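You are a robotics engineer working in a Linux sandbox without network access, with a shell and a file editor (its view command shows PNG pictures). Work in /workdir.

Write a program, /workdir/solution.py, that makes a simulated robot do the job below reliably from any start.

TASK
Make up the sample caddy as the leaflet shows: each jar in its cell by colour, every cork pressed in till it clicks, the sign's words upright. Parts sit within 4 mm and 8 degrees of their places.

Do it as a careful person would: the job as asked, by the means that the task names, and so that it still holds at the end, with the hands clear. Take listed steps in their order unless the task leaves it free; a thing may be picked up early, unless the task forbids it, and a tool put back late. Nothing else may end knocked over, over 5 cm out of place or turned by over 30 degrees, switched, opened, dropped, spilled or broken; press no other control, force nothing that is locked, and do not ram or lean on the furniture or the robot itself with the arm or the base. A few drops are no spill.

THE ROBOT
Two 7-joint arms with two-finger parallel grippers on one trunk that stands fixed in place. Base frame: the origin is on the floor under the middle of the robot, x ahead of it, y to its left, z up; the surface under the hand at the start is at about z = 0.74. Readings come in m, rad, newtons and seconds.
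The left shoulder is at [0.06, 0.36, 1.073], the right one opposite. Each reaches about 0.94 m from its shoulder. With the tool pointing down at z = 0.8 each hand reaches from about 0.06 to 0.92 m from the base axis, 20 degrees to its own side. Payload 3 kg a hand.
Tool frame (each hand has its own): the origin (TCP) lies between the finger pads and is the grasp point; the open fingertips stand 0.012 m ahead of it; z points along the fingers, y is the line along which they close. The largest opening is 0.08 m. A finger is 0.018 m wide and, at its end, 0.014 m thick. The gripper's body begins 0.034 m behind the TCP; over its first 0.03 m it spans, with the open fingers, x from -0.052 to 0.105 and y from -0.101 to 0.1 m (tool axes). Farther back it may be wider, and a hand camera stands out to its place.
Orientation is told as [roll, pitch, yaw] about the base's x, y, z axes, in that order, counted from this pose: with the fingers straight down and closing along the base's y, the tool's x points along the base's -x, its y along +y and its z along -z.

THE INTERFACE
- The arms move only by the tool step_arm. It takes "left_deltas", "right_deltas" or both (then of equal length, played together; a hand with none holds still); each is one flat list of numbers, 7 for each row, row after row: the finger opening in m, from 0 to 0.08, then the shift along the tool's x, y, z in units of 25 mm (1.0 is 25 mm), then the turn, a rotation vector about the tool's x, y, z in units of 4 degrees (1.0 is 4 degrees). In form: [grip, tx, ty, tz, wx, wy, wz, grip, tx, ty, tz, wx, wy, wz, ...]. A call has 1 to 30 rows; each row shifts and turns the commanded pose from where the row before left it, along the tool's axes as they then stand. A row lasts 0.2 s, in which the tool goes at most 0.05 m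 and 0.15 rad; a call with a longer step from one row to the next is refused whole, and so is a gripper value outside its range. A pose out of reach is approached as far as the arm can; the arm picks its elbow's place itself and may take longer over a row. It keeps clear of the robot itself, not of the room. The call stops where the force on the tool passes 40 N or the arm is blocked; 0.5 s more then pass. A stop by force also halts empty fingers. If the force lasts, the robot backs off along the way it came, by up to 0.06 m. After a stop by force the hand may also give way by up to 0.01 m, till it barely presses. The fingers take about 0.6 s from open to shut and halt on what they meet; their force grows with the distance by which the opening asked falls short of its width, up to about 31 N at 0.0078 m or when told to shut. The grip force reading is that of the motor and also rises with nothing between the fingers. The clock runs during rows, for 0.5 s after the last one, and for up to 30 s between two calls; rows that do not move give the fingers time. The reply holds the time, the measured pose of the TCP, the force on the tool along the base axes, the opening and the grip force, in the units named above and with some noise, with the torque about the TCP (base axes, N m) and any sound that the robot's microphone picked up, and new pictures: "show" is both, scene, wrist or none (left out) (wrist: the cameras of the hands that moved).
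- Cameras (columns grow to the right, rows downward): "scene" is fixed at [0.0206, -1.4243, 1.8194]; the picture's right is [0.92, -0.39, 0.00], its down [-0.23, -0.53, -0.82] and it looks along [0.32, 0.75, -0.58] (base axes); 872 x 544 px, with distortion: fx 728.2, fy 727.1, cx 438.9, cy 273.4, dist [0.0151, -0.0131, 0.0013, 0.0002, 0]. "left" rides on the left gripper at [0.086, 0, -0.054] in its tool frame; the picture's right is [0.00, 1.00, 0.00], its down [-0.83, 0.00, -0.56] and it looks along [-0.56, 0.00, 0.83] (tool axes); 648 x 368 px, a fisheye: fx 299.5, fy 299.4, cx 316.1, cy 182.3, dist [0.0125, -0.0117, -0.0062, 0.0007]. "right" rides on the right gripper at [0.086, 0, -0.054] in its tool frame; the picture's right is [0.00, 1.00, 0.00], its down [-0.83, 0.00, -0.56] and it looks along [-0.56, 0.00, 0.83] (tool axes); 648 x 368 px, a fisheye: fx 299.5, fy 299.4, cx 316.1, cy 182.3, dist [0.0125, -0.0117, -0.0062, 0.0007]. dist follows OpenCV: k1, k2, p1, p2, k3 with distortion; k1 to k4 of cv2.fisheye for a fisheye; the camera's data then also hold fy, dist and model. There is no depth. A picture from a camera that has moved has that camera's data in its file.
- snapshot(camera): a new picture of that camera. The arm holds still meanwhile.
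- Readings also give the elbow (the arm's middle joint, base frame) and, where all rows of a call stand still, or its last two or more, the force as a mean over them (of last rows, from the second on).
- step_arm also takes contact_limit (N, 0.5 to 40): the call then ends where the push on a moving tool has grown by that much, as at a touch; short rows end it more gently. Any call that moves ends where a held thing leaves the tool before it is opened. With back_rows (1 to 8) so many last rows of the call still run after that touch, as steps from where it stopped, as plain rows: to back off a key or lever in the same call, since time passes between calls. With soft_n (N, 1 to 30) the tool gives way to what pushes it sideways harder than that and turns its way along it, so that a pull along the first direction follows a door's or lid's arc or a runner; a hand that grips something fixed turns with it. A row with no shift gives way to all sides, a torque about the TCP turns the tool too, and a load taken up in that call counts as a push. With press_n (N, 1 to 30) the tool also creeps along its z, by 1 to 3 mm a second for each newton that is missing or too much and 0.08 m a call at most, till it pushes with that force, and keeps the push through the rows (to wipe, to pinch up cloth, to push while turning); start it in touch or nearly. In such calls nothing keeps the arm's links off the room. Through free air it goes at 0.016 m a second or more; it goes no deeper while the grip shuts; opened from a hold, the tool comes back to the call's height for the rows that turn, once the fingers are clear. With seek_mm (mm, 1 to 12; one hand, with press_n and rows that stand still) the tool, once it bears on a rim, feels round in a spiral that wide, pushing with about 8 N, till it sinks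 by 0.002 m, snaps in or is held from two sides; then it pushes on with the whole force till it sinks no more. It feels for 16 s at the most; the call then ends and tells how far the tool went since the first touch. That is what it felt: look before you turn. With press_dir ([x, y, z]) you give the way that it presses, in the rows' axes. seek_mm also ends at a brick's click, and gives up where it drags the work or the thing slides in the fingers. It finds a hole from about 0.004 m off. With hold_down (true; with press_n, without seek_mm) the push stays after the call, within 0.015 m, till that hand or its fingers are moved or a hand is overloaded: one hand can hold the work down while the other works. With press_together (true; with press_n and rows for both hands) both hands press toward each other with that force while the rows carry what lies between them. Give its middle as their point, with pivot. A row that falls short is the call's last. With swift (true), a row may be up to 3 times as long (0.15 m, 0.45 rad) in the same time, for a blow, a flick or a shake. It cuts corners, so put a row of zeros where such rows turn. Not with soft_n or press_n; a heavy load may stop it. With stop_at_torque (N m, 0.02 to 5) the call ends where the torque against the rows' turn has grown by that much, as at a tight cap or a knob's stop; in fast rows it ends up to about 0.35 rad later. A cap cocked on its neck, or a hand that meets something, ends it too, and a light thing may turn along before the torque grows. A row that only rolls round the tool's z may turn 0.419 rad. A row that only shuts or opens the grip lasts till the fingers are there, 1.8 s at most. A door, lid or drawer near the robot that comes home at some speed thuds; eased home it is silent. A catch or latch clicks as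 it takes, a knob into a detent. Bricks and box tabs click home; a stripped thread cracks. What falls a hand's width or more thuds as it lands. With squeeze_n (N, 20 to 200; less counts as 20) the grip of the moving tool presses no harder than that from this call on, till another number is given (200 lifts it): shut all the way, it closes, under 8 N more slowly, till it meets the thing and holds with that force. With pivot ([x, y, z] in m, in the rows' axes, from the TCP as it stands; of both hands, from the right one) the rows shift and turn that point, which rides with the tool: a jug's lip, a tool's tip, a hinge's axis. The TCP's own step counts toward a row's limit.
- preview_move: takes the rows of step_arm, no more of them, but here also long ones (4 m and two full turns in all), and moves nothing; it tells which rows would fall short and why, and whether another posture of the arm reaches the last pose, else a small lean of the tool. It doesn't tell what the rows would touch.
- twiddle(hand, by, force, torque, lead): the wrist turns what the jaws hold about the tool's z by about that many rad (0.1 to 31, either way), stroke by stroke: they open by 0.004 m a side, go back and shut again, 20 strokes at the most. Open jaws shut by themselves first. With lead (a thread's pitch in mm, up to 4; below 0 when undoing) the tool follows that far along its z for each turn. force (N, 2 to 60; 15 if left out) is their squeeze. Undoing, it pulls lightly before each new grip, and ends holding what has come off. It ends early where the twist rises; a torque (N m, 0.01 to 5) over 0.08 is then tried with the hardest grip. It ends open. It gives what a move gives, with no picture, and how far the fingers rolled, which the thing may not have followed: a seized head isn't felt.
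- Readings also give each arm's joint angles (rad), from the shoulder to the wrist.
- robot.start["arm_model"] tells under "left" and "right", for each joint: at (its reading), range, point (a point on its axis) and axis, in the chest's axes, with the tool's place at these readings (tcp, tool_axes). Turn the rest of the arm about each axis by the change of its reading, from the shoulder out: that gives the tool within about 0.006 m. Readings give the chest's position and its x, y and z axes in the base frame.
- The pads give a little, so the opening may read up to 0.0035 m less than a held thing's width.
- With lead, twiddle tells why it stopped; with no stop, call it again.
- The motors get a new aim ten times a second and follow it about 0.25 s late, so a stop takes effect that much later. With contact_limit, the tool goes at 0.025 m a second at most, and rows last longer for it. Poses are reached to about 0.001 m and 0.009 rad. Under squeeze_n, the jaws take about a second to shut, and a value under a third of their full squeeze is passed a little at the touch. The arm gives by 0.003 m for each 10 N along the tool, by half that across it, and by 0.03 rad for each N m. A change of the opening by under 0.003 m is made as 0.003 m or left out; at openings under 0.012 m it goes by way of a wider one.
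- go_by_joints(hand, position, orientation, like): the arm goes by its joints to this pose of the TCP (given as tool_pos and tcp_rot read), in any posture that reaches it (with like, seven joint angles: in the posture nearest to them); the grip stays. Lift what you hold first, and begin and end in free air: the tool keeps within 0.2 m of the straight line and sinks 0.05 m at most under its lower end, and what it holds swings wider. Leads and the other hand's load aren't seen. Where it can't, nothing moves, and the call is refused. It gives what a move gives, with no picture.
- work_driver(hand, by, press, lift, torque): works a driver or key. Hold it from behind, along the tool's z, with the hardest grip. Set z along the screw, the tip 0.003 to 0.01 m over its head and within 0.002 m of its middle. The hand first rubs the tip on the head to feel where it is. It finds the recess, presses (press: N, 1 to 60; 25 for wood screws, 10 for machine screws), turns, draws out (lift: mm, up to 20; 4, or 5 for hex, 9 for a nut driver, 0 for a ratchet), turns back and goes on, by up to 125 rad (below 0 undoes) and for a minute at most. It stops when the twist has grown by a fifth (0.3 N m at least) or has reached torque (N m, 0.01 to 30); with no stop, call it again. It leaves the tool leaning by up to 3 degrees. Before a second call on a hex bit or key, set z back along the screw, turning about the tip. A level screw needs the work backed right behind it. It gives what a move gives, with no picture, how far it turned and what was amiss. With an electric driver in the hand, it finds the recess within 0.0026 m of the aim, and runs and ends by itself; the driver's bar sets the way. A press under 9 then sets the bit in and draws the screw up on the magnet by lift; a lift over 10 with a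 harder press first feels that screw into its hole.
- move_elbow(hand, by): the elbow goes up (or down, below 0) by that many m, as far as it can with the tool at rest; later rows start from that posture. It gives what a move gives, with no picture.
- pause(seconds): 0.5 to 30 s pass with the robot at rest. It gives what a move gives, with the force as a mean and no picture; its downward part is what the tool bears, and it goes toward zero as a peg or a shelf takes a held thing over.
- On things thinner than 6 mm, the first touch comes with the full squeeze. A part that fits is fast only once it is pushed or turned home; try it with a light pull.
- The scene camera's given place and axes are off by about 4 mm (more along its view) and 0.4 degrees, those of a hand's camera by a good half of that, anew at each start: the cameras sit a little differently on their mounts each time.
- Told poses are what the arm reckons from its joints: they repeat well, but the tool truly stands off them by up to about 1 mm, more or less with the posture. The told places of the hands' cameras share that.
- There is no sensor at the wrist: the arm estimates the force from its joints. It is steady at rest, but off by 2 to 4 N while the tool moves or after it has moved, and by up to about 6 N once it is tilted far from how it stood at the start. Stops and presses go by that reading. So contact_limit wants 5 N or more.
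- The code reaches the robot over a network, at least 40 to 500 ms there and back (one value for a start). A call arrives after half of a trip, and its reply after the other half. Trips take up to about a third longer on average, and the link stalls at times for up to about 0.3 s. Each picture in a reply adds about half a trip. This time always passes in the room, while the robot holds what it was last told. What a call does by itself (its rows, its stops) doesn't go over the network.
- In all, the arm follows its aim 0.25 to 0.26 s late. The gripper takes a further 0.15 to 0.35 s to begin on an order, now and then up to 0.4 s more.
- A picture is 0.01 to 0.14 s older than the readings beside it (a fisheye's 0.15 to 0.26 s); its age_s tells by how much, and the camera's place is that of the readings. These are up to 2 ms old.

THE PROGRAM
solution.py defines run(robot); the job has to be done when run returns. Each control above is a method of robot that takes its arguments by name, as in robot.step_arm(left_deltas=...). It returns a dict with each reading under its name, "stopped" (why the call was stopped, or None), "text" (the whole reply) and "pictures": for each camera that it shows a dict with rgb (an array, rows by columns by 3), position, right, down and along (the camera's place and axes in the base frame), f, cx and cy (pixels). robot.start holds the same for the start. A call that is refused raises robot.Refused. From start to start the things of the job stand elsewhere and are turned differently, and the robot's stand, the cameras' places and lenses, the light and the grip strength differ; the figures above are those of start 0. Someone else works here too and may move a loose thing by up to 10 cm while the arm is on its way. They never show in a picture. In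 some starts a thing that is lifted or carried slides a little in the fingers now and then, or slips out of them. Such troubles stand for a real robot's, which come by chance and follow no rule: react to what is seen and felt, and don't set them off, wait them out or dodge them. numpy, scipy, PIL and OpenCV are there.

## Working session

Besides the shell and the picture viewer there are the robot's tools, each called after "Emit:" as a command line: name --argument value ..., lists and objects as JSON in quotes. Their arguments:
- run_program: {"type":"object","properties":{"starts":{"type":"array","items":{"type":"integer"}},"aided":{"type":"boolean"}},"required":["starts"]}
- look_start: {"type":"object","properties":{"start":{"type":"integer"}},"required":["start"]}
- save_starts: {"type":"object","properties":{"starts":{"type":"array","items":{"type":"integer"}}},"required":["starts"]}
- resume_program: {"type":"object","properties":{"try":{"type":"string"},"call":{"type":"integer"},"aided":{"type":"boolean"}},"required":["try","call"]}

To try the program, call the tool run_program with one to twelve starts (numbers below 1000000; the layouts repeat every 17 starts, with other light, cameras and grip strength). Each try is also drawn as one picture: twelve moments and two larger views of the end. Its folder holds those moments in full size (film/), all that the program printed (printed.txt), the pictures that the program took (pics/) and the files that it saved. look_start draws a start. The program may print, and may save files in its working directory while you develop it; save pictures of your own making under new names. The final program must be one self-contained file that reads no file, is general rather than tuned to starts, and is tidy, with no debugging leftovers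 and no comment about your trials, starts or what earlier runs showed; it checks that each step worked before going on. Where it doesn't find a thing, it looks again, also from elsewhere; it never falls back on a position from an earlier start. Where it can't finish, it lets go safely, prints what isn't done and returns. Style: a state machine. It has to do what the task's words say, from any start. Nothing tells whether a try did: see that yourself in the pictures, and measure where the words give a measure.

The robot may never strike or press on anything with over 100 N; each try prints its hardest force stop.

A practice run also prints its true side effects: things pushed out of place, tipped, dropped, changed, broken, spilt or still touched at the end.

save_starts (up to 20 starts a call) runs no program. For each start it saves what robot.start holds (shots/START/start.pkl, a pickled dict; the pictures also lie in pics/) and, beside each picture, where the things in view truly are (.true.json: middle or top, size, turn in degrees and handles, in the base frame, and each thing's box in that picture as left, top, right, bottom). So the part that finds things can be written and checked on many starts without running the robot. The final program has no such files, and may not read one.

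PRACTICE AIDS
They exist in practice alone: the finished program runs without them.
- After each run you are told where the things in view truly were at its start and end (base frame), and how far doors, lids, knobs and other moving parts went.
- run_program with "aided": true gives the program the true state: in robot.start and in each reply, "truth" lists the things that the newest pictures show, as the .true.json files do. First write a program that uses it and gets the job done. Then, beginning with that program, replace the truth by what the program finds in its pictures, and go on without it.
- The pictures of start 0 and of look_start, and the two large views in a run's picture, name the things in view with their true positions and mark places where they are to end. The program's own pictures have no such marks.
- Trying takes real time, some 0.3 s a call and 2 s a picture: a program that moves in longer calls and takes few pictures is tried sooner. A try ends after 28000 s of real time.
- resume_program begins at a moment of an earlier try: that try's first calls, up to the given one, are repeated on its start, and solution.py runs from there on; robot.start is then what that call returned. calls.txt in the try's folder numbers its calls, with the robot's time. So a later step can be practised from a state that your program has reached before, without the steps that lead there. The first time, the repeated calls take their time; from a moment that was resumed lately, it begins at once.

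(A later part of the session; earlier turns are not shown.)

```bash
cd /workdir; cat src/f_arm.py src/g_plan.py
```

```text
# ------------------------------------------------------------------ the robot

class Trouble(Exception):
    """A step did not work out."""


class Thing:
    """Something on the table; `sure` is false while it has to be looked for."""

    def __init__(self, name, shape, pose=None):
        self.name, self.shape, self.pose = name, shape, pose
        self.sure = pose is not None

    @property
    def body(self):
        return self.shape, self.pose

    @property
    def centre(self):
        return apply(self.pose, self.shape.centre)

    def seen_at(self, pose):
        self.pose, self.sure = pose, True

    def missed(self, why):
        self.sure = False
        return Trouble(f"the {self.name} {why}")


class Chain:
    """An arm's joints, as the robot describes them. The third joint's angle is called the swivel."""

    # Balls that cover the forearm: how far each lies from the elbow toward the wrist, and their radii.
    SHARES, RADII = np.array([0, 0.5, 1]), np.array([0.13, 0.105, 0.09])

    def __init__(self, model, chest):
        self.points, self.axes = apply(chest, model["point"]), unit(model["axis"]) @ chest[:3, :3].T
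        self.rest, (self.low, self.high) = np.array(model["at"]), np.transpose(model["range"])
        self.tool = chest @ frame(model["tcp"], np.transpose(model["tool_axes"]))

    def forward(self, joints):
        """The tool's pose, and a point and a direction for each joint's axis."""
        pose, points, axes = np.eye(4), [], []
        for point, axis, change in zip(self.points, self.axes, joints - self.rest):
            points.append(apply(pose, point))
            axes.append(pose[:3, :3] @ axis)
            swing = rotation(axis * change)
            pose = pose @ frame(point - swing @ point, swing)
        return pose @ self.tool, np.array(points), np.array(axes)

    def solve(self, target, joints, swivel=None, rounds=8):
        """The joints that reach a pose by the least change, with a given swivel if any."""
        for _ in range(rounds):
            pose, points, axes = self.forward(joints)
            miss = np.r_[origin(target) - origin(pose), rotation_vector(target[:3, :3] @ pose[:3, :3].T)]
            slopes = np.hstack([np.cross(axes, origin(pose) - points), axes]).T
            if swivel is not None:
                slopes, miss = np.vstack([slopes, np.eye(7)[2]]), np.r_[miss, swivel - joints[2]]
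            if abs(miss).max() < 0.001:
                break
            change = slopes.T @ np.linalg.solve(slopes @ slopes.T + 1e-4 * np.eye(len(miss)), miss)
            joints = joints + change / max(1, abs(change).max() / 0.4)
        return joints

    def track(self, way, joints, swivel=None):
        return [joints := self.solve(pose, joints, swivel, 3) for pose in way]

    def strain(self, way, postures, obstacles):
        """Zero while the arm gets to each pose with its forearm free and its joints at ease; 1 is too much."""
        poses, points, _ = map(np.array, zip(*map(self.forward, postures)))
        postures = np.array(postures)
        balls = (points[:, 3:4] + self.SHARES[:, None] * (points[:, 4:5] - points[:, 3:4])).reshape(-1, 3)
        overlap = max((self.RADII - shape.distance(apply(inverse(pose), balls)).reshape(-1, 3)).max()
                      for shape, pose in obstacles)
        spare = np.minimum(postures - self.low, self.high - postures).min()
        miss = np.linalg.norm(poses[:, :3, 3] - np.array(way)[:, :3, 3], axis=1).max()
        return (max(0, overlap / 0.02) + np.clip(1 - spare / 0.15, 0, 3) / 3 + max(0, miss / 0.015 - 0.2)
                + np.clip(abs(postures[:, 2]).max() - 0.7, 0, 0.5))


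class Rig:
    """Both arms, the robot's latest reply, and whether a click has been heard."""

    def __init__(self, robot):
        self.robot, self.reply = robot, robot.start
        self.left, self.right = Arm(self, "left"), Arm(self, "right")
        self.arms = (self.left, self.right)
        self.clicked = False

    def other(self, arm):
        return self.left if arm is self.right else self.right

    def call(self, control, ways, **options):
        """Makes one call that takes arms along their ways, and takes note of what came of it."""
        try:
            self.reply = control(**options)
        except self.robot.Refused as refusal:
            raise Trouble(str(refusal)) from refusal
        self.clicked |= any(sound in self.reply["text"].partition("heard:")[2] for sound in ("snap", "click"))
        for arm, way in ways.items():
            arm.follow(way, pressing="press_n" in options)
        for arm in self.arms:
            arm.check_load()

    def play(self, ways, look=False, **options):
        """Takes arms through their lists of poses, a row for each; gives the new views, if any."""
        count = max(map(len, ways.values())) + look
        ways = {arm: way + way[-1:] * (count - len(way)) for arm, way in ways.items()}
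        for first in range(0, count, 30):
            parts = {arm: way[first:first + 30] for arm, way in ways.items()}
            rows = {f"{arm.side}_deltas": arm.rows(part) for arm, part in parts.items()}
            if look and first + 30 >= count:
                options["show"] = "wrist"
            self.call(self.robot.step_arm, parts, **rows, **options)
            if self.reply["stopped"]:
                break
        return [self.view(arm) for arm in ways if "show" in options]

    def view(self, arm):
        loads = [each.load.body for each in self.arms if each.load]
        return View(self.reply["pictures"][arm.side], arm.mount, [each.hand for each in self.arms] + loads)

    def travel(self, routes, look=False, step=0.04):
        """Moves arms through free air, each by way of its own list of poses."""
        views = self.play({arm: arm.way([arm.aim] + route, step) for arm, route in routes.items()}, look)
        if self.reply["stopped"]:
            raise Trouble(self.reply["stopped"])
        for arm, route in routes.items():
            if np.linalg.norm(origin(arm.pose) - origin(route[-1])) > 0.025:
                raise Trouble(f"the {arm.side} hand fell short of its aim")
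        return views


class Arm:
    """One arm: its readings, the pose it was last told (`aim`), and what it holds.

    `hold` is the load's pose in the tool frame.
    """

    def __init__(self, rig, side):
        self.rig, self.side = rig, side
        self.outward = 1 if side == "left" else -1
        chest = frame(rig.reply["chest position"], np.transpose(rig.reply["chest axes"]))
        self.chain = Chain(rig.reply["arm_model"][side], chest)
        self.shoulder = self.chain.points[0]
        self.aim, self.opening = self.pose, 0.08
        self.mount = np.eye(4)
        self.load, self.hold, self.held_width = None, None, None
        self.first_view = View(rig.reply["pictures"][side], self.mount, [])
        self.camera_in_tool = inverse(self.pose) @ self.first_view.told

    @property
    def pose(self):
        axes = Rotation.from_euler("xyz", self.rig.reply[f"{self.side}_tcp_rot"]).as_matrix()
        return frame(self.rig.reply[f"{self.side}_tool_pos"], axes) @ turn(Y, 180)

    @property
    def joints(self):
        return np.array(self.rig.reply[f"{self.side}_joint angles"])

    @property
    def width(self):
        return self.rig.reply[f"{self.side}_gripper_width"]

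    @property
    def hand(self):
        return hand_shape(round(1000 * self.width)), self.pose

    def bodies(self, pose, opening=None):
        """The hand and its load as they would be with the tool at a pose."""
        hand = hand_shape(round(1000 * (self.width if opening is None else opening))), pose
        return [hand] + ([(self.load.shape, pose @ self.hold)] if self.load else [])

    def imagined_view(self, pose, blockers):
        view = copy.copy(self.first_view)
        view.camera, view.blockers = pose @ self.camera_in_tool, self.bodies(pose) + blockers
        return view

    # ---- reach

    def attitude(self, pose):
        """The tool's swing from straight down and its yaw (rad), the yaw as the wrist can turn to it."""
        swing = unit(np.cross(-Z, pose[:3, 2])) * math.radians(angle(-Z, pose[:3, 2]))
        yaw = heading(-rotation(swing).T @ pose[:3, 0])
        middle = self.middle_yaw(pose)
        return np.r_[swing[:2], math.radians(middle + wrapped(yaw - middle))]

    def middle_yaw(self, pose):
        return heading(origin(pose) - 0.2 * pose[:3, 2] - self.shoulder) - 45 * self.outward

    def stretch(self, pose):
        """How far the wrist is from the shoulder; the straight arm spans 0.72 m."""
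        along = pose[:3, 2]
        flange = origin(pose) - 0.207 * along - self.shoulder
        return np.linalg.norm(flange - 0.088 * unit(flange - along * (flange @ along)))

    def wrist_turn(self, pose):
        return abs(math.degrees(self.attitude(pose)[2]) - self.middle_yaw(pose))

    def reaches(self, *poses):
        """A quick test of reach; `fits` is the thorough one."""
        return all(0.26 < self.stretch(pose) < 0.708 and self.wrist_turn(pose) < 148 for pose in poses)

    def fits(self, pose, obstacles):
        way = self.way([self.chain.tool, pose], 0.1, 0.3)
        postures = (self.chain.track(way + [pose], self.chain.rest, swivel)[-1:] for swivel in (0, 0.6, -0.6))
        return any(self.chain.strain([pose], posture, obstacles) < 0.05 for posture in postures)

    def strain(self, route, obstacles, swivel=None):
        """The strain along a route, if the arm takes the given swivel at its first pose."""
        way = self.way(route)
        joints = self.chain.solve(route[0], self.chain.solve(route[0], self.joints), swivel)
        return self.chain.strain(way, self.chain.track(way, joints), obstacles)

    def effort(self, pose):
        return np.linalg.norm(self.attitude(pose) - self.attitude(self.aim))

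    # ---- moves

    def way(self, route, step=0.04, swing=0.125):
        """A pose for each row, straight from the first pose of the route through the others."""
        poses = []
        for start, end in zip(route, route[1:]):
            before, after = (np.r_[origin(pose), self.attitude(pose)] for pose in (start, end))
            change = after - before
            count = math.ceil(max(np.linalg.norm(change[:3]) / step, np.linalg.norm(change[3:]) / swing, 0.1))
            for x, y, z, swing_x, swing_y, yaw in np.linspace(before, after, count + 1)[1:]:
                poses.append(frame((x, y, z), rotation((swing_x, swing_y, 0)) @ rotation(Z * yaw)) @ turn(Y, 180))
        return poses

    def rows(self, way):
        steps = [inverse(before) @ after for before, after in zip([self.aim] + way, way)]
        return [float(value) for step in steps for value in
                (self.opening, *origin(step) / 0.025, *np.degrees(rotation_vector(step[:3, :3])) / 4)]

    def follow(self, way, pressing):
        """Brings the aim up to date after a call. A press shifts it unseen, which shows in the next free move."""
        reply, pose = self.rig.reply, self.pose
        if "commanded pose is now the measured" in reply["text"]:
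            self.aim = pose
        elif reply["stopped"]:
            spots = [placed(end, origin(start) + share * (origin(end) - origin(start)))
                     for start, end in zip([self.aim] + way, way) for share in np.linspace(0, 1, 21)]
            self.aim = min(spots, key=lambda spot: np.linalg.norm(origin(spot) - origin(pose))
                           + 0.1 * np.linalg.norm(spot[:3, :3] - pose[:3, :3]))
        else:
            self.aim = way[-1]
        if not pressing and np.linalg.norm(reply[f"{self.side}_ft_force"]) < 6:
            if np.linalg.norm(origin(pose) - origin(self.aim)) > 0.0018:
                self.aim = placed(self.aim, origin(pose))
            if np.linalg.norm(rotation_vector(pose[:3, :3].T @ self.aim[:3, :3])) > 0.012:
                self.aim = placed(pose, origin(self.aim))

    def go(self, *route, look=False, step=0.04):
        return self.rig.travel({self: list(route)}, look, step)

    def creep(self, target, limit=9, step=0.01):
        """Goes slowly to a pose and tells whether it got there without a touch."""
        self.rig.play({self: self.way([self.aim, target], step)}, contact_limit=limit)
        return not self.rig.reply["stopped"]

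    def steer(self, target):
        """Moves by the measured miss, which is finer than aiming at the target itself."""
        swing = target[:3, :3] @ self.pose[:3, :3].T
        if np.linalg.norm(rotation_vector(swing)) < 0.004:
            swing = np.eye(3)
        self.go(frame(origin(self.aim) + origin(target) - origin(self.pose), swing @ self.aim[:3, :3]))

    def press(self, force, rows=2, **options):
        """Presses straight down."""
        down = [float(value) for value in self.aim[:3, :3].T @ -Z]
        self.rig.play({self: [self.aim] * rows}, press_n=force, press_dir=down, **options)

    def swivel_to(self, swivel):
        """Swings the elbow round, in steps so small that the tool stays where it is."""
        aim, start = self.aim, self.joints[2]
        orientation = Rotation.from_matrix((aim @ turn(Y, 180))[:3, :3]).as_euler("xyz")
        for value in np.linspace(start, swivel, math.ceil(abs(swivel - start) / 0.45) + 1)[1:]:
            like = self.chain.solve(aim, self.joints, value)
            self.rig.call(self.rig.robot.go_by_joints, {self: [aim]}, hand=self.side, position=origin(aim).tolist(),
                          orientation=orientation.tolist(), like=like.tolist())

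    # ---- the fingers

    def jaws(self, opening):
        self.opening = opening
        self.rig.play({self: [self.aim]})

    def take(self, thing, hold):
        self.load, self.hold, self.held_width = thing, hold, self.width
        thing.seen_at(self.pose @ hold)

    def check_load(self):
        if self.load:
            self.load.pose = self.pose @ self.hold
            if self.width < 0.4 * self.held_width:
                lost, self.load = self.load, None
                raise lost.missed("has slipped out of the fingers")

    def release(self, opening):
        self.load = None
        self.jaws(opening)


# ------------------------------------------------------------------ planning

# The ways to sweep the table: the near and the far x, the height, the yaw and the lean.
SWEEPS = ((0.48, 0.70, 1.0, 0, 12), (0.44, 0.66, 1.03, 0, 25), (0.52, 0.72, 1.0, 35, 12), (0.52, 0.72, 1.0, -35, 12))
SWIVELS = (0, 0.3, -0.3, 0.6, -0.6)


def face_grip(point, flip, tilt=0):
    """A tool pose in a thing's frame that closes along its y; tilt above 0 lifts the camera."""
    return frame(point) @ turn(Z, flip) @ turn(Y, 180 + tilt)


def sign_grip(outward):
    """Each hand takes its own end of the sign's top edge and leans away from the other."""
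    return face_grip((-0.03 * outward, 0, SIGN.height - 0.008), 90 - 90 * outward, -30)


def spun_like(pose, model):
    """A round thing's pose, turned about its own axis so that it lies as much like the model as it can."""
    return placed(swing_between(model[:3, 2], pose[:3, 2]) @ model, origin(pose))


def backed(pose, distance=0.06):
    return pose @ shift(0, 0, -distance)


def looking_at(point, yaw, distance, steep=27):
    """A tool pose whose camera has the point in its free middle, `steep` degrees off the vertical."""
    pose = tool_pose(point, yaw, steep - 27, yaw)
    return pose @ turn(Y, -27) @ shift(0, 0, -distance) @ turn(Y, 27) @ shift(-0.086, 0, 0.054)


def lowest(bodies):
    return min(apply(pose, shape.skin)[:, 2].min() for shape, pose in bodies)


def centred_hold(shape, hold):
    """Where a thing comes to lie once the pads have closed on it from both sides."""
    grip_point = apply(inverse(hold), np.zeros(3))
    if shape not in (JAR, CORK):
        anchor, now = grip_point * (1, 0, 1), hold[:3, 1]
        wanted = Y * np.sign(now[1])
    elif abs(hold[1, 2]) > 0.7:
        anchor, now = shape.centre, hold[:3, 2]
        wanted = Y * np.sign(now[1])
    else:
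        anchor, now = grip_point * Z, hold[:3, 2]
        wanted = now * (1, 0, 1)
    about = frame(apply(hold, anchor))
    hold = about @ swing_between(now, wanted) @ inverse(about) @ hold
    return moved(hold, -Y * apply(hold, anchor)[1])


def round_grips(shape, pose):
    """Tool poses, in its own frame, that take a jar or a cork; the plainest first."""
    lean, top_side = angle(pose[:3, 2], Z), heading(pose[2, :3])
    if lean < 40:
        return [face_grip((0, 0, shape.height - 0.0015 - 0.00006 * abs(tilt)), spin, tilt)
                for tilt in (0, 10, -10, 20, -20, 30, 40, 50) for spin in range(0, 360, 15)]
    if lean > 140:
        return [face_grip(shape.centre, spin, 180 + tilt) for tilt in (45, 35, 20) for spin in range(0, 360, 15)]
    waist, depths = ((0, 0, 0.030), (0.002, -0.002)) if shape is JAR else ((0, 0, 0.016), (0.002, -0.002, -0.005))
    grips = [turn(Z, top_side + roll) @ face_grip(waist, 0, 90 - slant) @ turn(Z, flip) @ shift(0, 0, depth)
             for slant in (45, 35, 25, 10, 0, -15, -30, -45) for roll in (0, 15, -15, 30, -30)
             for flip in (0, 180) for depth in depths]
    return grips + [turn(Z, top_side + roll) @ face_grip(shape.centre, 0, 90) @ turn(Z, flip) @ shift(0, 0, depth)
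                    for roll in (0, 15, -15, 30, -30, 42, -42, 54, -54) for flip in (90, -90) for depth in (0, -0.004)]


def opening_for(shape, grip):
    """How wide the fingers go round a jar or a cork, which they take across or by its ends."""
    return 0.016 + (shape.height if abs(grip[2, 1]) > 0.7 else shape.width)


def free_spots(views, area, half_sizes, wanted):
    """Spots of bare table with that much room about them, the nearest to the wanted one first."""
    spots, bare = colour_map(views, "table", TABLE + 0.008, area)
    window = np.ones([2 * round(size / 0.005) + 1 for size in half_sizes], np.uint8)
    solid = cv2.medianBlur((bare > 0.5).astype(np.uint8), 3)
    free = spots[cv2.erode(solid, window, borderValue=0) > 0] * (1, 1, 0) + TABLE * Z
    return free[np.argsort(np.linalg.norm(free[:, :2] - wanted, axis=1))]
```

```bash
cd /workdir; cat src/h_scene.py src/i_worker.py
```

```text
# ------------------------------------------------------------------ what stands where

class Stage(enum.Enum):
    LOOSE = enum.auto()
    PUT_IN = enum.auto()
    PRESSED = enum.auto()
    DONE = enum.auto()


class Part(Thing):
    """A thing that goes into the caddy: its seat there, and how far above it it first meets a rim."""

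    def __init__(self, name, shape, seat, entry, colour=None, in_rack=None):
        super().__init__(name, shape)
        self.seat, self.entry, self.colour, self.in_rack = seat, entry, colour, in_rack
        self.stage = Stage.LOOSE
        self.searches = self.insertions = self.presses = 0


def cell(colour):
    column, row = CELLS[colour]
    x, y = CAVITY_MIDDLE
    return shift(x + (1 - column) * CELL_PITCH, y + (0.5 - row) * CELL_PITCH, CADDY_FLOOR)


class Scene:
    """What is known of the table, and the looks that keep it true."""

    def __init__(self):
        self.caddy, self.rack = Thing("caddy", CADDY), Thing("rack", RACK)
        middle = shift(*CAVITY_MIDDLE, CADDY_FLOOR)
        self.dividers = [Part("long divider", LONG_DIVIDER, middle, 0.030, in_rack=shift(0, -0.045, 0))]
        for name, side, y in (("first", -1, -0.135), ("second", 1, -0.09)):
            seat = middle @ shift(side * CELL_PITCH / 2, 0, 0) @ turn(Z, -90)
            self.dividers.append(Part(f"{name} short divider", SHORT_DIVIDER, seat, 0.030, in_rack=shift(0, y, 0)))
        self.jars = {colour: Part(f"{colour} jar", JAR, cell(colour), 0.040, colour) for colour in CELLS}
        self.corks = [Part(f"cork of the {colour} jar", CORK, cell(colour) @ ON_JAR, 0.009, colour) for colour in CELLS]
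        self.spoon = Part("spoon", SPOON, shift(*SPOON_HOLE, CADDY_FLOOR), 0.030, in_rack=shift(0.15, -0.05, 0))
        self.sign = Part("sign", SIGN, shift(*SLOT_MIDDLE, CADDY_FLOOR), 0.030, in_rack=np.eye(4))
        self.parts = [*self.dividers, *self.jars.values(), *self.corks, self.spoon, self.sign]
        self.loose_corks, self.room, self.boards = [], [], []
        self.area, self.overview = None, []
        self.empty_spots = []

    def bodies(self, *leaving_out):
        """All things of known place, as (shape, pose) pairs."""
        things = [self.caddy, self.rack, *self.parts, *self.loose_corks]
        return [thing.body for thing in things if thing.sure and thing not in leaving_out]

    def near(self, thing, *leaving_out):
        """The bodies that could hide a thing."""
        return [(shape, pose) for shape, pose in self.bodies(thing, *leaving_out)
                if shape.distance(apply(inverse(pose), thing.centre[None]))[0] < thing.shape.radius + 0.06]

    def ground_under(self, spot, margin):
        """The heights at which something may stand at a spot."""
        inside = -min(JAR_BOARD.distance(apply(inverse(pose), [(*spot[:2], TABLE + 0.004)]))[0]
                      for pose in self.boards + [self.rack.pose])
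        return [BOARD] if inside > 0.0039 else [TABLE, BOARD] if inside > -margin else [TABLE]

    def set_caddy(self, pose):
        for part in self.parts:
            if part.stage is not Stage.LOOSE:
                part.pose = pose @ inverse(self.caddy.pose) @ part.pose
        self.caddy.seen_at(pose)

    def set_rack(self, pose):
        self.rack.seen_at(pose)
        for part in self.parts:
            if part.in_rack is not None:
                part.seen_at(pose @ part.in_rack)

    def see_caddy(self, views):
        score, pose = settle(CADDY, self.caddy.pose, views, 0.008, (-2, 0, 2), self.near(self.caddy))
        if score < 0.45:
            raise self.caddy.missed("is not where it was")
        self.set_caddy(pose)

    def see_rack(self, views):
        score, pose = settle(RACK, self.rack.pose, views, 0.012, (-3, 0, 3), self.near(self.rack))
        if score < 0.4:
            raise self.rack.missed("is not where it was")
        self.set_rack(pose)

    def see_jar(self, jar, views):
        score, pose = find_jar(jar.colour, views, self.area)
        if score > 0.5:
            jar.seen_at(pose)

    def see_corks(self, views):
        """Adds the corks that the pictures show to the loose ones; one is doubted where a hand has found none."""
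        def doubted(score, pose):
            return score - 0.08 * sum(np.linalg.norm(apply(pose, CORK.centre) - spot) < 0.02 for spot in self.empty_spots)

        found = distinct((doubted(*cork), cork[1]) for cork in find_corks(views, self.area, self.bodies() + self.room[1:]))
        self.loose_corks += [Thing("cork", CORK, pose) for score, pose in found if score > 0.48]

    def see_round(self, thing, views):
        """Measures a loose jar or cork; tells whether it stands plainly upright."""
        shape, others = thing.shape, self.near(thing)
        ground = lowest([thing.body]) - 0.004
        score, pose = find_round(shape, thing.centre, views, 0.012, others, ground if ground > BOARD else TABLE)
        if score < 0.53 or colour_share(shape, pose, views, thing.colour if shape is JAR else "tan") < 0.3:
            self.empty_spots.append(thing.centre)
            raise thing.missed("is not where it was")
        centre = apply(pose, shape.centre)
        standing = best(settle(shape, shift(*centre[:2], height), views, 0.006, others=others)
                        for height in self.ground_under(centre, 0.008))
        upright = angle(pose[:3, 2], Z) < 12 and standing[0] > score - 0.06
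        thing.seen_at(standing[1] if upright else pose)
        return upright

    def see_load(self, arm, views):
        """The load's pose as the pictures show it; it can slide and swing in the fingers."""
        shape, tool, others = arm.load.shape, arm.pose, self.near(arm.load)

        def refined(poses, reach, freedom):
            pose = search(shape, poses, views, grid(reach, 0.001) @ tool[:3, :3].T, others)[1]
            pose = fit(shape, pose, views, np.array(freedom), tool[:3, :3], others)
            return match(shape, pose, views, others=others)[0], pose

        score, pose = refined([tool @ arm.hold], (0.003, 0.002, 0), (0.002, 0.001, 0.0007, 0.3, 0.7, 0.3))
        lateral = shift(0, (inverse(tool) @ pose - arm.hold)[1, 3], 0)
        slid = refined([tool @ lateral @ turn(Y, swing) @ arm.hold for swing in sorted(range(-20, 21, 2), key=abs)],
                       (0.010, 0, 0.012), (0.002, 0.001, 0.002, 0.3, 2, 0.3))
        if slid[0] > score + 0.08:
            score, pose = slid
        if score < 0.3:
            raise Trouble(f"the {arm.load.name} is not seen in the hand")
        return pose


# ------------------------------------------------------------------ skills

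class Worker:
    """The moves, looks and grips that the job is made of."""

    def __init__(self, robot):
        self.rig, self.scene = Rig(robot), Scene()
        self.left, self.right = self.rig.arms

    # ---- moving about

    def fixtures(self, *leaving_out):
        """All that a hand could run into, but for the other hand."""
        return self.scene.room + [(JAR_BOARD, pose) for pose in self.scene.boards] + self.scene.bodies(*leaving_out)

    def obstacles(self, arm):
        return self.fixtures(arm.load) + [self.rig.other(arm).hand]

    def arch(self, arm, target, floors):
        """A route up, across and down, no higher than the things in between ask for."""
        obstacles = self.obstacles(arm)
        for floor in floors:
            tops = [moved(pose, Z * max(0, floor - lowest(arm.bodies(pose)))) for pose in (arm.aim, target)]
            room = [min(gap(body, obstacles) for body in arm.bodies(pose)) for pose in tops[:1] + arm.way(tops, 0.02)]
            if min(room) >= min(0.02, room[0] - 0.002, room[-1] - 0.002):
                break
        return tops + [target]

    def route(self, arm, target):
        """A free route to a pose; the elbow is first swung round if that eases the way."""
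        obstacles = self.obstacles(arm)
        route = self.arch(arm, target, (0.80, 0.845, 0.89, 0.925))
        strain = arm.strain(route, obstacles)
        if strain > 0.2:
            high = self.arch(arm, target, (0.89, 0.925))
            eased, swivel = min((arm.strain(high, obstacles, each) + 0.05 * abs(each), each) for each in SWIVELS)
            if eased < strain - 0.15:
                arm.go(high[0])
                arm.swivel_to(swivel)
                route, strain = high[1:], eased
        if strain > 1:
            raise Trouble(f"the {arm.side} arm has no free way")
        return route

    def fly(self, arm, target, look=False):
        return arm.go(*self.route(arm, target), look=look)

    def park(self, arm):
        spot = tool_pose((0.40, 0.42 * arm.outward - 0.03, 1.02), -60 * arm.outward)
        if np.linalg.norm(origin(arm.aim) - origin(spot)) > 0.03:
            self.fly(arm, spot)

    def make_room(self, arm):
        self.park(self.rig.other(arm))

    # ---- looking

    def viewpoint(self, arm, point, yaws, distance, steeps):
        """A free pose within reach from which the arm's camera has the point well in view."""
        obstacles, blockers = self.obstacles(arm), [self.rig.other(arm).hand]
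        around = point + grid((0.04, 0.04, 0), 0.02)
        for farther, steep, yaw, aside in itertools.product((0, 0.04, 0.08, 0.13, 0.2), steeps, yaws, (0, 25, -25)):
            pose = looking_at(point, yaw, distance + farther, steep)
            eye = frame(origin(pose @ arm.camera_in_tool))
            pose = eye @ turn(Z, aside) @ inverse(eye) @ pose
            if (arm.reaches(pose) and origin(pose)[2] < 1.09
                    and arm.imagined_view(pose, blockers).shows(around).mean() > 0.75
                    and min(gap(body, obstacles) for body in arm.bodies(pose)) > 0.03 and arm.fits(pose, obstacles)):
                return pose
        raise Trouble(f"the {arm.side} hand finds no place to look from")

    def look_at(self, arm, point, yaws=(0, 30, -30), distance=0.2, steeps=(27, 40, 52)):
        return self.fly(arm, self.viewpoint(arm, point, yaws, distance, steeps), look=True)

    def look_about(self, arm, point, distance=0.27):
        """Two looks at a point from different sides."""
        toward = heading(point - arm.shoulder)
        return [view for side in (-1, 1)
                for view in self.look_at(arm, point, [toward + side * off for off in (40, 25, 10, 0)], distance)]

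    def look_over(self, manner):
        """Both cameras sweep the table, in one of several manners."""
        near, far, height, yaw, lean = SWEEPS[manner % len(SWEEPS)]
        views = []
        for x, y in ((near, 0.12), (far, 0.12), (far, 0.40), (near, 0.40)):
            targets = {self.left: tool_pose((x, y, height), yaw, lean, 180 + yaw),
                       self.right: tool_pose((x, y - 0.54, height), yaw, lean, 180 + yaw)}
            views += self.rig.travel({arm: self.route(arm, pose) for arm, pose in targets.items()}, look=True)
        return views

    def look_over_side(self, arm, manner):
        """One camera sweeps its own side and the middle, from lower down."""
        near, far, height, yaw, lean = SWEEPS[manner % len(SWEEPS)]
        arm.opening = 0.08
        return [view for x, y in ((near, 0.02), (far, 0.02), (far + 0.04, 0.36), (near, 0.36))
                for view in self.fly(arm, tool_pose((x, y * arm.outward, height - 0.04), yaw, lean, 180 + yaw), True)]

    def watch(self, arm, part):
        """A look from the idle hand at a part that hovers over the caddy, tied to the caddy's place."""
        watcher, caddy = self.rig.other(arm), self.scene.caddy
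        normal = heading(part.pose[:3, 1])
        yaws = [yaw for yaw in (normal + off for off in (-45, 45, 135, -135, -30, 30, -60, 60))
                if math.sin(math.radians(yaw)) * watcher.outward < 0]
        yaws.sort(key=lambda yaw: math.cos(math.radians(yaw)) < 0)
        view, = self.look_at(watcher, apply(part.pose, (0, 0, 0.01)), yaws, 0.22, (52, 40))
        others = self.scene.near(caddy)
        seen = settle(CADDY, caddy.pose, [view], 0.005, others=others)[1]
        seen = fit(CADDY, seen, [view], np.array([0.001] * 3 + [0.1] * 3), others=others)
        view.camera = caddy.pose @ inverse(seen) @ view.camera
        return view

    # ---- taking

    def can_grasp(self, arm, grasp, opening, thing, least=0.002):
        obstacles = self.fixtures(thing, arm.load)
        return (arm.reaches(grasp, backed(grasp), moved(grasp, 0.04 * Z))
                and all(gap(arm.bodies(backed(grasp, back), opening)[0], obstacles) > least for back in (0, 0.02, 0.05))
                and arm.fits(grasp, obstacles))

    def close_on(self, arm, thing, grasp, widths):
        """Goes from nearby onto the grasp and shuts the fingers."""
        opening = arm.opening
        arm.go(backed(grasp, 0.03))
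        there = arm.creep(grasp)
        if there:
            arm.jaws(0.0)
        if not there or not widths[0] < arm.width < widths[1]:
            arm.jaws(opening)
            arm.go(backed(arm.aim))
            raise thing.missed("did not come between the fingers")
        hold = inverse(arm.pose) @ thing.pose
        arm.take(thing, centred_hold(thing.shape, hold) if isinstance(thing, Part) else hold)

    def take_from_rack(self, thing, grip, widths):
        arm, scene = self.right, self.scene
        arm.opening = 0.032
        scene.see_rack(self.look_at(arm, origin(thing.pose @ grip)))
        scene.see_rack(self.fly(arm, backed(thing.pose @ grip), look=True))
        self.close_on(arm, thing, thing.pose @ grip, widths)

    def draw_out(self, arm, height):
        arm.load.in_rack = None
        if not arm.creep(moved(arm.aim, height * Z), 15):
            raise Trouble(f"the {arm.load.name} does not come free")

    def slide_rack(self, spots):
        """Slides the rack from spot to spot, by its front divider if that is in it, or else by its front rail."""
        arm, scene, rack = self.right, self.scene, self.scene.rack
        self.free(arm)
        if scene.dividers[1].in_rack is not None:
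            self.take_from_rack(scene.dividers[1], face_grip((0, 0, 0.033), 180), PLATE_WIDTHS)
        else:
            self.take_from_rack(rack, face_grip((0, -0.135, 0.0135), 180), (0.012, 0.022))
        arm.take(rack, inverse(arm.pose) @ rack.pose)
        slid = all(arm.creep(moved(arm.aim, (spot - origin(rack.pose)) * (1, 1, 0)), 20) for spot in spots)
        scene.set_rack(levelled(rack.pose, BOARD))
        arm.release(0.032)
        scene.see_rack(arm.go(backed(arm.aim), look=True))
        if not slid or np.linalg.norm(origin(rack.pose) - spots[-1]) > 0.015:
            raise Trouble("the rack does not slide")

    def round_grip(self, arm, thing):
        """The plainest grip by which an arm can take a jar or a cork, or None."""
        grips = round_grips(thing.shape, thing.pose)
        if angle(thing.pose[:3, 2], Z) < 40:
            usual = -45 * arm.outward
            grips.sort(key=lambda grip: angle(grip[:3, 2], -Z)
                       + 0.04 * abs(wrapped(heading(-(thing.pose @ grip)[:3, 0]) - usual)))
        grips = [grip for grip in grips if arm.reaches(thing.pose @ grip)]
        return next((grip for least in (0.006, 0.002) for grip in grips
                     if self.can_grasp(arm, thing.pose @ grip, opening_for(thing.shape, grip), thing, least)), None)

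    def take_round(self, arm, thing):
        """Measures a jar or a cork from close by, if need be from two sides, and takes it."""
        views = []
        for _ in range(4):
            grip = self.round_grip(arm, thing)
            if grip is None:
                break
            before, opening, arm.opening = thing.pose, opening_for(thing.shape, grip), 0.08
            views = views[-1:] + self.fly(arm, backed(thing.pose @ grip), look=True)
            if not self.scene.see_round(thing, views) and len(views) < 2:
                toward = heading(-arm.aim[:3, 0])
                views += self.look_at(arm, thing.centre, [toward + off for off in (60, -60, 40, -40, 20, -20, 0)], 0.17)
                self.scene.see_round(thing, views)
                continue
            thing.pose = spun_like(thing.pose, before)
            if (angle(thing.pose[:3, 2], before[:3, 2]) < 12
                    and self.can_grasp(arm, thing.pose @ grip, opening, thing, 0.0005)):
                arm.opening = opening
                self.close_on(arm, thing, thing.pose @ grip, (0.019, opening - 0.012))
                return
        raise Trouble(f"the {thing.name} offers no grip")

    def pass_sign(self, taker):
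        """Hands the sign over; it stays in whichever hand is idle until its turn comes."""
        giver, sign = self.rig.other(taker), self.scene.sign
        self.park(taker)
        self.fly(giver, shift(0.46, 0, 0.90) @ turn(Z, -90) @ inverse(giver.hold))
        taker.opening = 0.03
        views = self.look_at(taker, sign.centre, [-yaw * taker.outward for yaw in (45, 30, 60)])
        poses = [giver.pose @ turn(Y, swing) @ giver.hold for swing in range(-20, 21, 2)]
        pose = search(SIGN, poses, views, grid((0.002, 0.012, 0.012), 0.002))[1]
        pose = fit(SIGN, pose, views, np.array([0.002, 0.003, 0.003, 2, 0.3, 0.3]))
        if match(SIGN, pose, views)[0] < 0.35:
            raise Trouble("the sign is not seen in the hand")
        giver.take(sign, inverse(giver.pose) @ pose)
        grasp = pose @ sign_grip(taker.outward)
        taker.go(backed(grasp, 0.1))
        self.close_on(taker, sign, grasp, PLATE_WIDTHS)
        giver.release(0.03)
        giver.go(backed(giver.aim))

    def free(self, arm):
        """Makes an arm ready for work."""
        if arm.load is self.scene.sign:
            self.pass_sign(self.rig.other(arm))
        self.make_room(arm)

    # ---- putting

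    def set_down(self, arm):
        """Sets the load down on a free spot: upright or nearly so if the hand can get it there, or else lying."""
        scene, thing = self.scene, arm.load
        spots = free_spots(scene.overview, (0.32, 0.62, -0.5, 0.5), (0.035, 0.035), (0.45, 0.27 * arm.outward))
        spots = [spot for spot in spots[::7][:150] if gap((JAR, frame(spot)), scene.bodies(thing)) > 0.045][::3][:4]
        obstacles = self.obstacles(arm)
        axis = (turn(Y, 180) @ arm.hold)[:3, 2]
        for tilt, spot in itertools.product((0, 5, 10, 15, 20, 25, 90, 105, 120), spots):
            tool = turn(unit(np.cross(axis, Z)), angle(axis, Z) - tilt) @ turn(Y, 180)
            tool = moved(tool, -apply(tool @ arm.hold, thing.shape.centre) * (1, 1, 0)
                         - Z * lowest([(thing.shape, tool @ arm.hold)]))
            for pose in sorted((frame(spot) @ turn(Z, yaw) @ tool for yaw in range(0, 360, 30)), key=arm.effort):
                if (arm.reaches(pose, backed(pose)) and gap(arm.bodies(pose, arm.width + 0.012)[0], obstacles) > 0.003
                        and arm.fits(pose, obstacles)):
                    self.fly(arm, moved(pose, 0.015 * Z))
                    arm.creep(moved(pose, -0.001 * Z), 6)
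                    arm.release(arm.width + 0.012)
                    arm.go(backed(arm.aim, 0.07))
                    thing.seen_at(frame(spot) if tilt < 45 else thing.pose)
                    return
        raise Trouble(f"there is no place to set the {thing.name} down")

    def seat_of(self, arm, part):
        """The part's seat in the caddy, or None; a round part is turned so that the hand has the most room."""
        if part.shape not in (JAR, CORK):
            return part.seat
        if angle(arm.hold[:3, 2], -Z) > 25:
            return None
        obstacles = self.fixtures(part, self.scene.jars[part.colour])
        options = []
        for spin in range(0, 360, 15):
            seat = part.seat @ turn(Z, spin)
            tool = self.scene.caddy.pose @ seat @ inverse(arm.hold)
            if arm.reaches(tool, moved(tool, 0.06 * Z)):
                room = gap(arm.bodies(tool, arm.width + 0.008)[0], obstacles)
                if room > -0.001:
                    options.append((0.0003 * arm.effort(tool) - min(room, 0.003), spin, seat, tool))
        return next((seat for _, _, seat, tool in sorted(options) if arm.fits(tool, obstacles)), None)

    def hover(self, arm, part, seat, watched):
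        """Holds the part over its seat, measures it and the caddy, and gives the tool's pose with the part home."""
        scene = self.scene
        views = self.fly(arm, scene.caddy.pose @ shift(0, 0, part.entry + 0.03) @ seat @ inverse(arm.hold), look=True)
        scene.see_caddy(views)
        pose = scene.see_load(arm, views)
        slide = apply(inverse(arm.pose) @ pose, part.shape.centre) - apply(arm.hold, part.shape.centre)
        if watched or math.hypot(slide[0], slide[2]) > 0.0015:
            pose = scene.see_load(arm, views + [self.watch(arm, part)])
        arm.take(part, inverse(arm.pose) @ pose)
        return scene.caddy.pose @ seat @ inverse(arm.hold)

    def line_up(self, arm, pose):
        """Comes down to just over a pose, in steps that each make up for the last one's miss."""
        for above in (0.012, 0.007, 0.003):
            arm.steer(moved(pose, above * Z))

    def start_in_slot(self, arm, part, home):
        """Starts a plate in its slot: one corner first, then along to the slot's end, then level."""
        end = np.sign(origin(inverse(arm.hold))[0]) * part.shape.length / 2
        on_rim = moved(home, part.entry * Z) @ arm.hold

        def tool(along, aside, depth, tilt):
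            corner = shift(end + np.sign(end) * along, aside, -depth)
            return on_rim @ corner @ turn(Y, np.sign(end) * tilt) @ shift(-end, 0, 0) @ inverse(arm.hold)

        self.line_up(arm, tool(-0.004, 0, 0, 5))
        for aside in np.array([0, 6, -6, 12, -12, 3, -3, 9, -9, 18, -18, 15, -15]) / 1e4:
            arm.steer(tool(-0.004, aside, -0.002, 5))
            if arm.creep(moved(arm.aim, -0.008 * Z), 6, 0.0012):
                break
            arm.go(moved(arm.aim, origin(tool(-0.004, aside, -0.005, 5)) - origin(arm.pose)))
        else:
            raise Trouble(f"the {part.name} does not find its slot")
        found = inverse(tool(-0.004, aside, 0.006, 5)) @ arm.aim
        for tilt in (5, 2.5, 0):
            arm.creep(tool(0.0012, aside, 0.006, tilt) @ found, 12, 0.002)

    def sink(self, arm, home, lowest_height, enough):
        """Lowers the held part to `lowest_height` above its seat, feeling for the way in if it stops over `enough`."""
        def height():
            return origin(arm.pose)[2] - origin(home)[2]
        arm.creep(moved(arm.aim, Z * (lowest_height - height())), 6)
        if height() > enough:
            arm.press(10, seek_mm=3)
        if height() > enough:
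            raise Trouble(f"the {arm.load.name} does not go in")

    def tamp(self, arm, part, force):
        """Presses on a part's top with shut fingers; gives the top's height over its due one."""
        def on_top():
            top = apply(self.scene.caddy.pose @ part.seat, (0, 0, part.shape.height))
            return tool_pose(top + FINGERTIPS * Z, heading(-arm.aim[:3, 0]))

        self.scene.see_caddy(self.fly(arm, moved(on_top(), Z * 0.035), look=True))
        over = on_top()
        arm.jaws(0.0)
        arm.creep(moved(over, Z * -0.003), 6)
        arm.press(force, rows=8)
        if part.shape is CORK and not self.rig.clicked:
            arm.creep(moved(arm.aim, Z * -0.006), 10)
        height = origin(arm.pose)[2] - origin(over)[2]
        arm.go(moved(arm.aim, Z * 0.05))
        return height
```

```bash
cd /workdir; cat src/j_job.py
```

```text
# ------------------------------------------------------------------ the job

class State(enum.Enum):
    """Each state is run by the method of Job that bears its name."""
    SURVEY = enum.auto()
    BRING_CADDY = enum.auto()
    CALIBRATE = enum.auto()
    FETCH_RACK = enum.auto()
    LIFT_SIGN = enum.auto()
    CHOOSE = enum.auto()
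    FIND = enum.auto()
    PICK_CORK = enum.auto()
    MAKE_WAY = enum.auto()
    TAKE = enum.auto()
    STAND_UP = enum.auto()
    INSERT = enum.auto()
    PRESS = enum.auto()
    CHECK = enum.auto()
    RETURN_RACK = enum.auto()
    RECOVER = enum.auto()
    GIVE_UP = enum.auto()
    FINISH = enum.auto()
    END = enum.auto()


class Job(Worker):
    WORK_SPOT = (0.40, 0.02)
    RACK_WITHIN = 0.845
    PATIENCE = 10

    def __init__(self, robot):
        super().__init__(robot)
        self.part, self.arm = None, self.right
        self.rack_trail, self.surveys = [], 0
        self.resume, self.troubles, self.given_up = None, collections.Counter(), set()

    def run(self):
        state = State.SURVEY
        while state is not State.END:
            try:
                state = getattr(self, state.name.lower())()
            except Trouble as trouble:
                state = self.after(trouble, state)

    def after(self, trouble, state):
        """The state that follows a trouble."""
        if state in (State.SURVEY, State.BRING_CADDY, State.CALIBRATE):
            self.resume = State.SURVEY
        elif state in (State.FETCH_RACK, State.LIFT_SIGN, State.RETURN_RACK):
            self.resume = state
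        elif state is not State.RECOVER:
            self.resume = State.CHOOSE
        self.troubles[self.resume, self.part] += 1
        if self.troubles[self.resume, self.part] <= self.PATIENCE:
            return State.RECOVER
        print(f"Giving up: {trouble}.")
        return State.GIVE_UP if self.resume is State.CHOOSE and state is not State.GIVE_UP else State.FINISH

    def holder(self, thing):
        return next((arm for arm in self.rig.arms if arm.load is thing), None)

    def idle_arm(self, point):
        """Of the hands that are empty, the one whose shoulder is nearest to a point."""
        return min(self.rig.arms, key=lambda arm: (arm.load is not None, np.linalg.norm(arm.shoulder - point)))

    def usual_arms(self, thing):
        """Jars stand on the left and all else on the right."""
        return (self.left, self.right) if thing.shape is JAR else (self.right, self.left)

    # ---- making ready

    def survey(self):
        scene = self.scene
        scene.overview = views = self.look_over(self.surveys)
        self.surveys += 1
        scene.area = find_table(views)
        if scene.area is None:
            raise Trouble("the table is not seen")
        (rack_score, rack), (board_score, board) = find_boards(views, scene.area)
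        caddy_score, caddy = find_caddy(views, scene.area)
        if rack_score < 0.45 or caddy_score < 0.55:
            raise Trouble("the caddy or the rack is not seen")
        scene.set_rack(rack)
        scene.set_caddy(caddy)
        self.rack_trail = [origin(rack)]
        scene.room = find_room(views, scene.area, origin(rack)[0] + 0.015)
        scene.boards = [board] if board_score > 0.4 else []
        for jar in scene.jars.values():
            scene.see_jar(jar, views)
        return State.BRING_CADDY

    def work_place(self):
        """A free place for the caddy, near the middle and well away from jars that lie."""
        scene = self.scene
        for room in ((0.08, 0.125), (0.072, 0.108)):
            spots = free_spots(scene.overview, (0.30, 0.56, -0.36, 0.36), room, self.WORK_SPOT)
            if len(spots):
                cost = np.linalg.norm(spots[:, :2] - self.WORK_SPOT, axis=1)
                for jar in scene.jars.values():
                    if jar.sure and angle(jar.pose[:3, 2], Z) > 40:
                        cost += 2 * np.maximum(0, 0.14 - CADDY.distance(apply(turn(Z, 90), jar.centre - spots)))
                return frame(spots[cost.argmin()]) @ turn(Z, -90)
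        raise Trouble("there is no room for the caddy")

    def bring_caddy(self):
        """Sets the caddy down where both hands reach it, with the sign's slot at the back."""
        scene, caddy = self.scene, self.scene.caddy
        if (abs(wrapped(heading(caddy.pose[:3, 0]) + 90)) < 10 and origin(caddy.pose)[0] < 0.47
                and abs(origin(caddy.pose)[1]) < 0.15):
            return State.CALIBRATE
        goal = self.work_place()
        options = []
        for arm, wall, flip, tilt in itertools.product(self.rig.arms, (-0.060, 0.0525), (0, 180), (0, 15, -15)):
            grip = face_grip((0.008, wall, CADDY_TOP - 0.008), flip, tilt)
            if arm.reaches(goal @ grip) and self.can_grasp(arm, caddy.pose @ grip, 0.05, caddy):
                options.append((-abs(tilt) - 100 * max(0.68, arm.stretch(caddy.pose @ grip))
                                - 0.01 * arm.wrist_turn(goal @ grip), (arm, grip)))
        if not options:
            raise Trouble("the caddy offers no grip")
        arm, grip = best(options)[1]
        self.make_room(arm)
        arm.opening = 0.05
        scene.see_caddy(self.fly(arm, backed(caddy.pose @ grip, 0.09), look=True))
        self.close_on(arm, caddy, caddy.pose @ grip, (0.006, 0.028))
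        start, end = arm.aim, goal @ inverse(arm.hold)
        across = moved(start, origin(goal) - origin(caddy.pose))
        for height in (0.042, 0.08):
            route = [moved(pose, height * Z) for pose in (start, across, end)]
            if min(gap((CADDY, pose @ arm.hold), scene.bodies(caddy)) for pose in arm.way(route, 0.02)) > 0.008:
                break
        arm.creep(route[0], 30)
        arm.go(*route[1:], moved(end, 0.012 * Z), step=0.025)
        arm.creep(moved(end, -0.001 * Z), 14)
        arm.release(0.05)
        arm.go(backed(arm.aim))
        scene.set_caddy(goal)
        return State.CALIBRATE

    def calibrate(self):
        """Each camera learns how it sits on its hand, from three looks at the caddy."""
        scene, caddy = self.scene, self.scene.caddy
        for arm in sorted(self.rig.arms, key=lambda each: np.linalg.norm(origin(each.aim) - caddy.centre)):
            self.make_room(arm)
            arm.opening = 0.08
            views = []
            for yaw in (150, 75, -10):
                views += self.fly(arm, looking_at(apply(caddy.pose, (0, 0, CADDY_TOP)), -yaw * arm.outward, 0.17), True)
            rough = settle(CADDY, caddy.pose, views, 0.012, (-3, 0, 3))[1]
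            mount, pose = fit_mount(CADDY, rough, views)
            if min(match(CADDY, pose, [view])[0] for view in views) < 0.72:
                raise Trouble("the looks at the caddy disagree")
            arm.mount = mount
            scene.set_caddy(pose)
        return State.FETCH_RACK

    def fetch_rack(self):
        """Draws the rack near if the sign stands out of reach."""
        spot = origin(self.scene.rack.pose)
        if spot[0] > self.RACK_WITHIN:
            self.slide_rack([np.r_[self.RACK_WITHIN - 0.01, spot[1:]]])
        return State.LIFT_SIGN

    def lift_sign(self):
        """The sign stands in the way of a hand that takes the dividers, so it is picked up early."""
        sign = self.scene.sign
        if sign.in_rack is not None:
            self.make_room(self.right)
            self.take_from_rack(sign, sign_grip(self.right.outward), PLATE_WIDTHS)
            self.draw_out(self.right, 0.035)
        return State.CHOOSE

    # ---- a part's way into the caddy

    def choose(self):
        waiting = (part for part in self.scene.parts if part.stage is not Stage.DONE and part not in self.given_up)
        self.part = part = next(waiting, None)
        if part is None:
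            return State.RETURN_RACK
        if self.holder(part):
            self.arm = self.holder(part)
            return State.INSERT
        if part.stage is not Stage.LOOSE:
            return State.PRESS
        if part.sure or part.in_rack is not None:
            return State.TAKE
        return State.PICK_CORK if part.shape is CORK and part.pose is None and self.scene.loose_corks else State.FIND

    def find(self):
        """Looks for the part: first about the place where it was, then over the table, each time from elsewhere."""
        scene, part = self.scene, self.part
        if part.pose is not None:
            spot, part.pose = np.r_[part.centre[:2], TABLE + 0.02], None
            arm = self.idle_arm(spot)
            self.make_room(arm)
            arm.opening = 0.08
            views = self.look_about(arm, spot)
        else:
            arm = self.usual_arms(part)[part.searches % 3 == 2]
            self.free(arm)
            part.searches += 1
            views = self.look_over_side(arm, part.searches - 1)
        if part.shape is JAR:
            scene.see_jar(part, views)
        elif part.shape is CORK:
            scene.see_corks(views)
        if not part.sure and not (part.shape is CORK and scene.loose_corks):
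            raise Trouble(f"the {part.name} is not found")
        return State.CHOOSE

    def pick_cork(self):
        """Any cork fits any jar, so the likeliest one that can be gripped comes next."""
        corks = self.scene.loose_corks
        for arm, cork in itertools.product(self.usual_arms(self.part), corks):
            if self.round_grip(arm, cork) is not None:
                corks.remove(cork)
                self.part.seen_at(cork.pose)
                return State.TAKE
        return State.MAKE_WAY

    def make_way(self):
        """Draws the rack nearer, to get at a cork that lies on it or behind it."""
        scene, arm = self.scene, self.right
        cork = scene.loose_corks.pop(0)
        self.free(arm)
        scene.see_round(cork, self.look_about(arm, cork.centre, 0.2))
        if self.round_grip(arm, cork) is not None:
            scene.loose_corks.insert(0, cork)
            return State.PICK_CORK
        start = origin(scene.rack.pose)
        for nearer, aside in itertools.product((0.06, 0.045, 0.03), (0, 0.04, 0.08, 0.12)):
            trail = [start, start - aside * Y, start - aside * Y - nearer * X]
            if gap((RACK, placed(scene.rack.pose, trail[-1])), [scene.caddy.body]) > 0.003:
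                break
        else:
            raise Trouble("a cork is out of reach")
        if gap(cork.body, [scene.rack.body]) > 0.045:
            raise Trouble("a cork is out of reach")
        self.rack_trail += trail[:-1]
        self.slide_rack(trail[1:])
        scene.loose_corks, self.part.pose = [], cork.pose
        return State.FIND

    def take(self):
        scene, part = self.scene, self.part
        if part.in_rack is not None:
            self.arm = arm = self.right
            self.free(arm)
            if part is scene.spoon:
                self.take_from_rack(part, face_grip((0, 0, 0.094), 180), (0.002, 0.013))
            else:
                self.take_from_rack(part, face_grip((0, 0, 0.037), 180), PLATE_WIDTHS)
            self.draw_out(arm, 0.035 if part is scene.spoon else 0.02)
        elif part.shape in (JAR, CORK):
            arm = next((each for each in self.usual_arms(part) if self.round_grip(each, part) is not None), None)
            if arm is None and part.shape is CORK:
                scene.loose_corks.insert(0, Thing("cork", CORK, part.pose))
                part.pose, part.sure = None, False
                return State.PICK_CORK
            if arm is None:
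                raise part.missed("is out of reach")
            self.arm = arm
            self.free(arm)
            self.take_round(arm, part)
        else:
            arm, grasp = self.arm, part.pose @ face_grip((0, 0, part.shape.height - 0.003), 180)
            arm.opening = 0.02
            self.fly(arm, backed(grasp))
            self.close_on(arm, part, grasp, (0.001, 0.013))
            self.draw_out(arm, 0.035)
        return State.INSERT

    def stand_up(self):
        """A jar or a cork that is held aslant is set down, to be taken anew from above."""
        self.set_down(self.arm)
        return State.TAKE

    def insert(self):
        scene, arm, part = self.scene, self.arm, self.part
        self.make_room(arm)
        if part.shape is CORK:
            part.seat = inverse(scene.caddy.pose) @ scene.jars[part.colour].pose @ ON_JAR
        seat = self.seat_of(arm, part)
        if seat is None:
            return State.STAND_UP
        home = self.hover(arm, part, seat, watched=part is scene.sign or part.insertions % 2 == 1)
        part.insertions, part.presses, self.rig.clicked = part.insertions + 1, 0, False
        if part is scene.sign:
            self.start_in_slot(arm, part, home)
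        else:
            self.line_up(arm, moved(home, part.entry * Z))
        self.sink(arm, home, *DEPTHS[part.shape])
        arm.release(arm.width + 0.01)
        part.stage = Stage.PUT_IN
        arm.go(moved(arm.aim, 0.05 * Z))
        return State.PRESS

    def press(self):
        """Dividers and corks are pressed home; the other parts sink by their weight."""
        part = self.part
        if part.stage is Stage.PUT_IN and part.shape in (LONG_DIVIDER, SHORT_DIVIDER, CORK):
            part.presses += 1
            height = self.tamp(self.arm, part, 30 if part.shape is CORK else 10 * part.presses)
            part.pose = moved(self.scene.caddy.pose @ part.seat, height * Z)
            if height < -0.004:
                part.stage = Stage.LOOSE
                raise part.missed("is not in its place")
            if height > 0.0025 or (part.shape is CORK and not self.rig.clicked and part.presses < 3):
                part.stage = Stage.PUT_IN if part.presses < 3 else Stage.LOOSE
                raise Trouble(f"the {part.name} is not home")
        part.stage = Stage.PRESSED
        return State.CHECK

    def check(self):
        """Looks whether the part sits in its place."""
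        scene, arm, part = self.scene, self.arm, self.part
        arm.opening = 0.08
        part.pose = scene.caddy.pose @ part.seat
        for yaws in ((-40, -20, 0), (20, 40, 0), (-90, -110, -70)):
            views = self.look_at(arm, part.centre, [yaw * arm.outward for yaw in yaws], 0.17)
            scene.see_caddy(views)
            score, pose = settle(part.shape, part.pose, views, 0.004, others=scene.near(part))
            if score > 0.45:
                part.pose, part.stage = pose, Stage.DONE
                return State.CHOOSE
        part.stage = Stage.LOOSE
        raise part.missed("is not in its place")

    # ---- troubles, and the end

    def recover(self):
        """Gets the hands clear, and looks anew for the caddy or the rack if they have moved."""
        scene = self.scene
        for arm in self.rig.arms:
            if arm.load in (scene.caddy, scene.rack):
                arm.creep(moved(arm.aim, Z * (TABLE - lowest([arm.load.body]) - 0.002)), 14)
                arm.release(0.032)
            if origin(arm.aim)[2] < 0.93:
                arm.creep(moved(arm.aim, 0.05 * Z), 25)
        if self.resume is not State.SURVEY:
            for thing, height, update in ((scene.caddy, TABLE, scene.set_caddy), (scene.rack, BOARD, scene.set_rack)):
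                if not thing.sure:
                    arm = self.idle_arm(thing.centre)
                    self.make_room(arm)
                    score, pose = scan(thing.shape, levelled(thing.pose, height), self.look_about(arm, thing.centre))
                    if score < 0.35:
                        raise Trouble(f"the {thing.name} is not found")
                    update(pose)
        return self.resume

    def give_up(self):
        """Leaves a part out, and a jar's cork with it, and goes on with the rest."""
        self.given_up |= {self.part} | {cork for cork in self.scene.corks if cork.colour == self.part.colour}
        if self.holder(self.part):
            self.set_down(self.holder(self.part))
        return State.CHOOSE

    def return_rack(self):
        if np.linalg.norm(self.rack_trail[0] - origin(self.scene.rack.pose)) > 0.02:
            self.slide_rack(self.rack_trail[::-1])
        return State.FINISH

    def finish(self):
        missing = [part.name for part in self.scene.parts if part.stage is not Stage.DONE]
        if missing:
            print("Not done:", ", ".join(missing))
        for arm in self.rig.arms:
            with contextlib.suppress(Trouble):
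                if arm.load:
                    self.set_down(arm)
                self.park(arm)
        return State.END


def run(robot):
    Job(robot).run()
```

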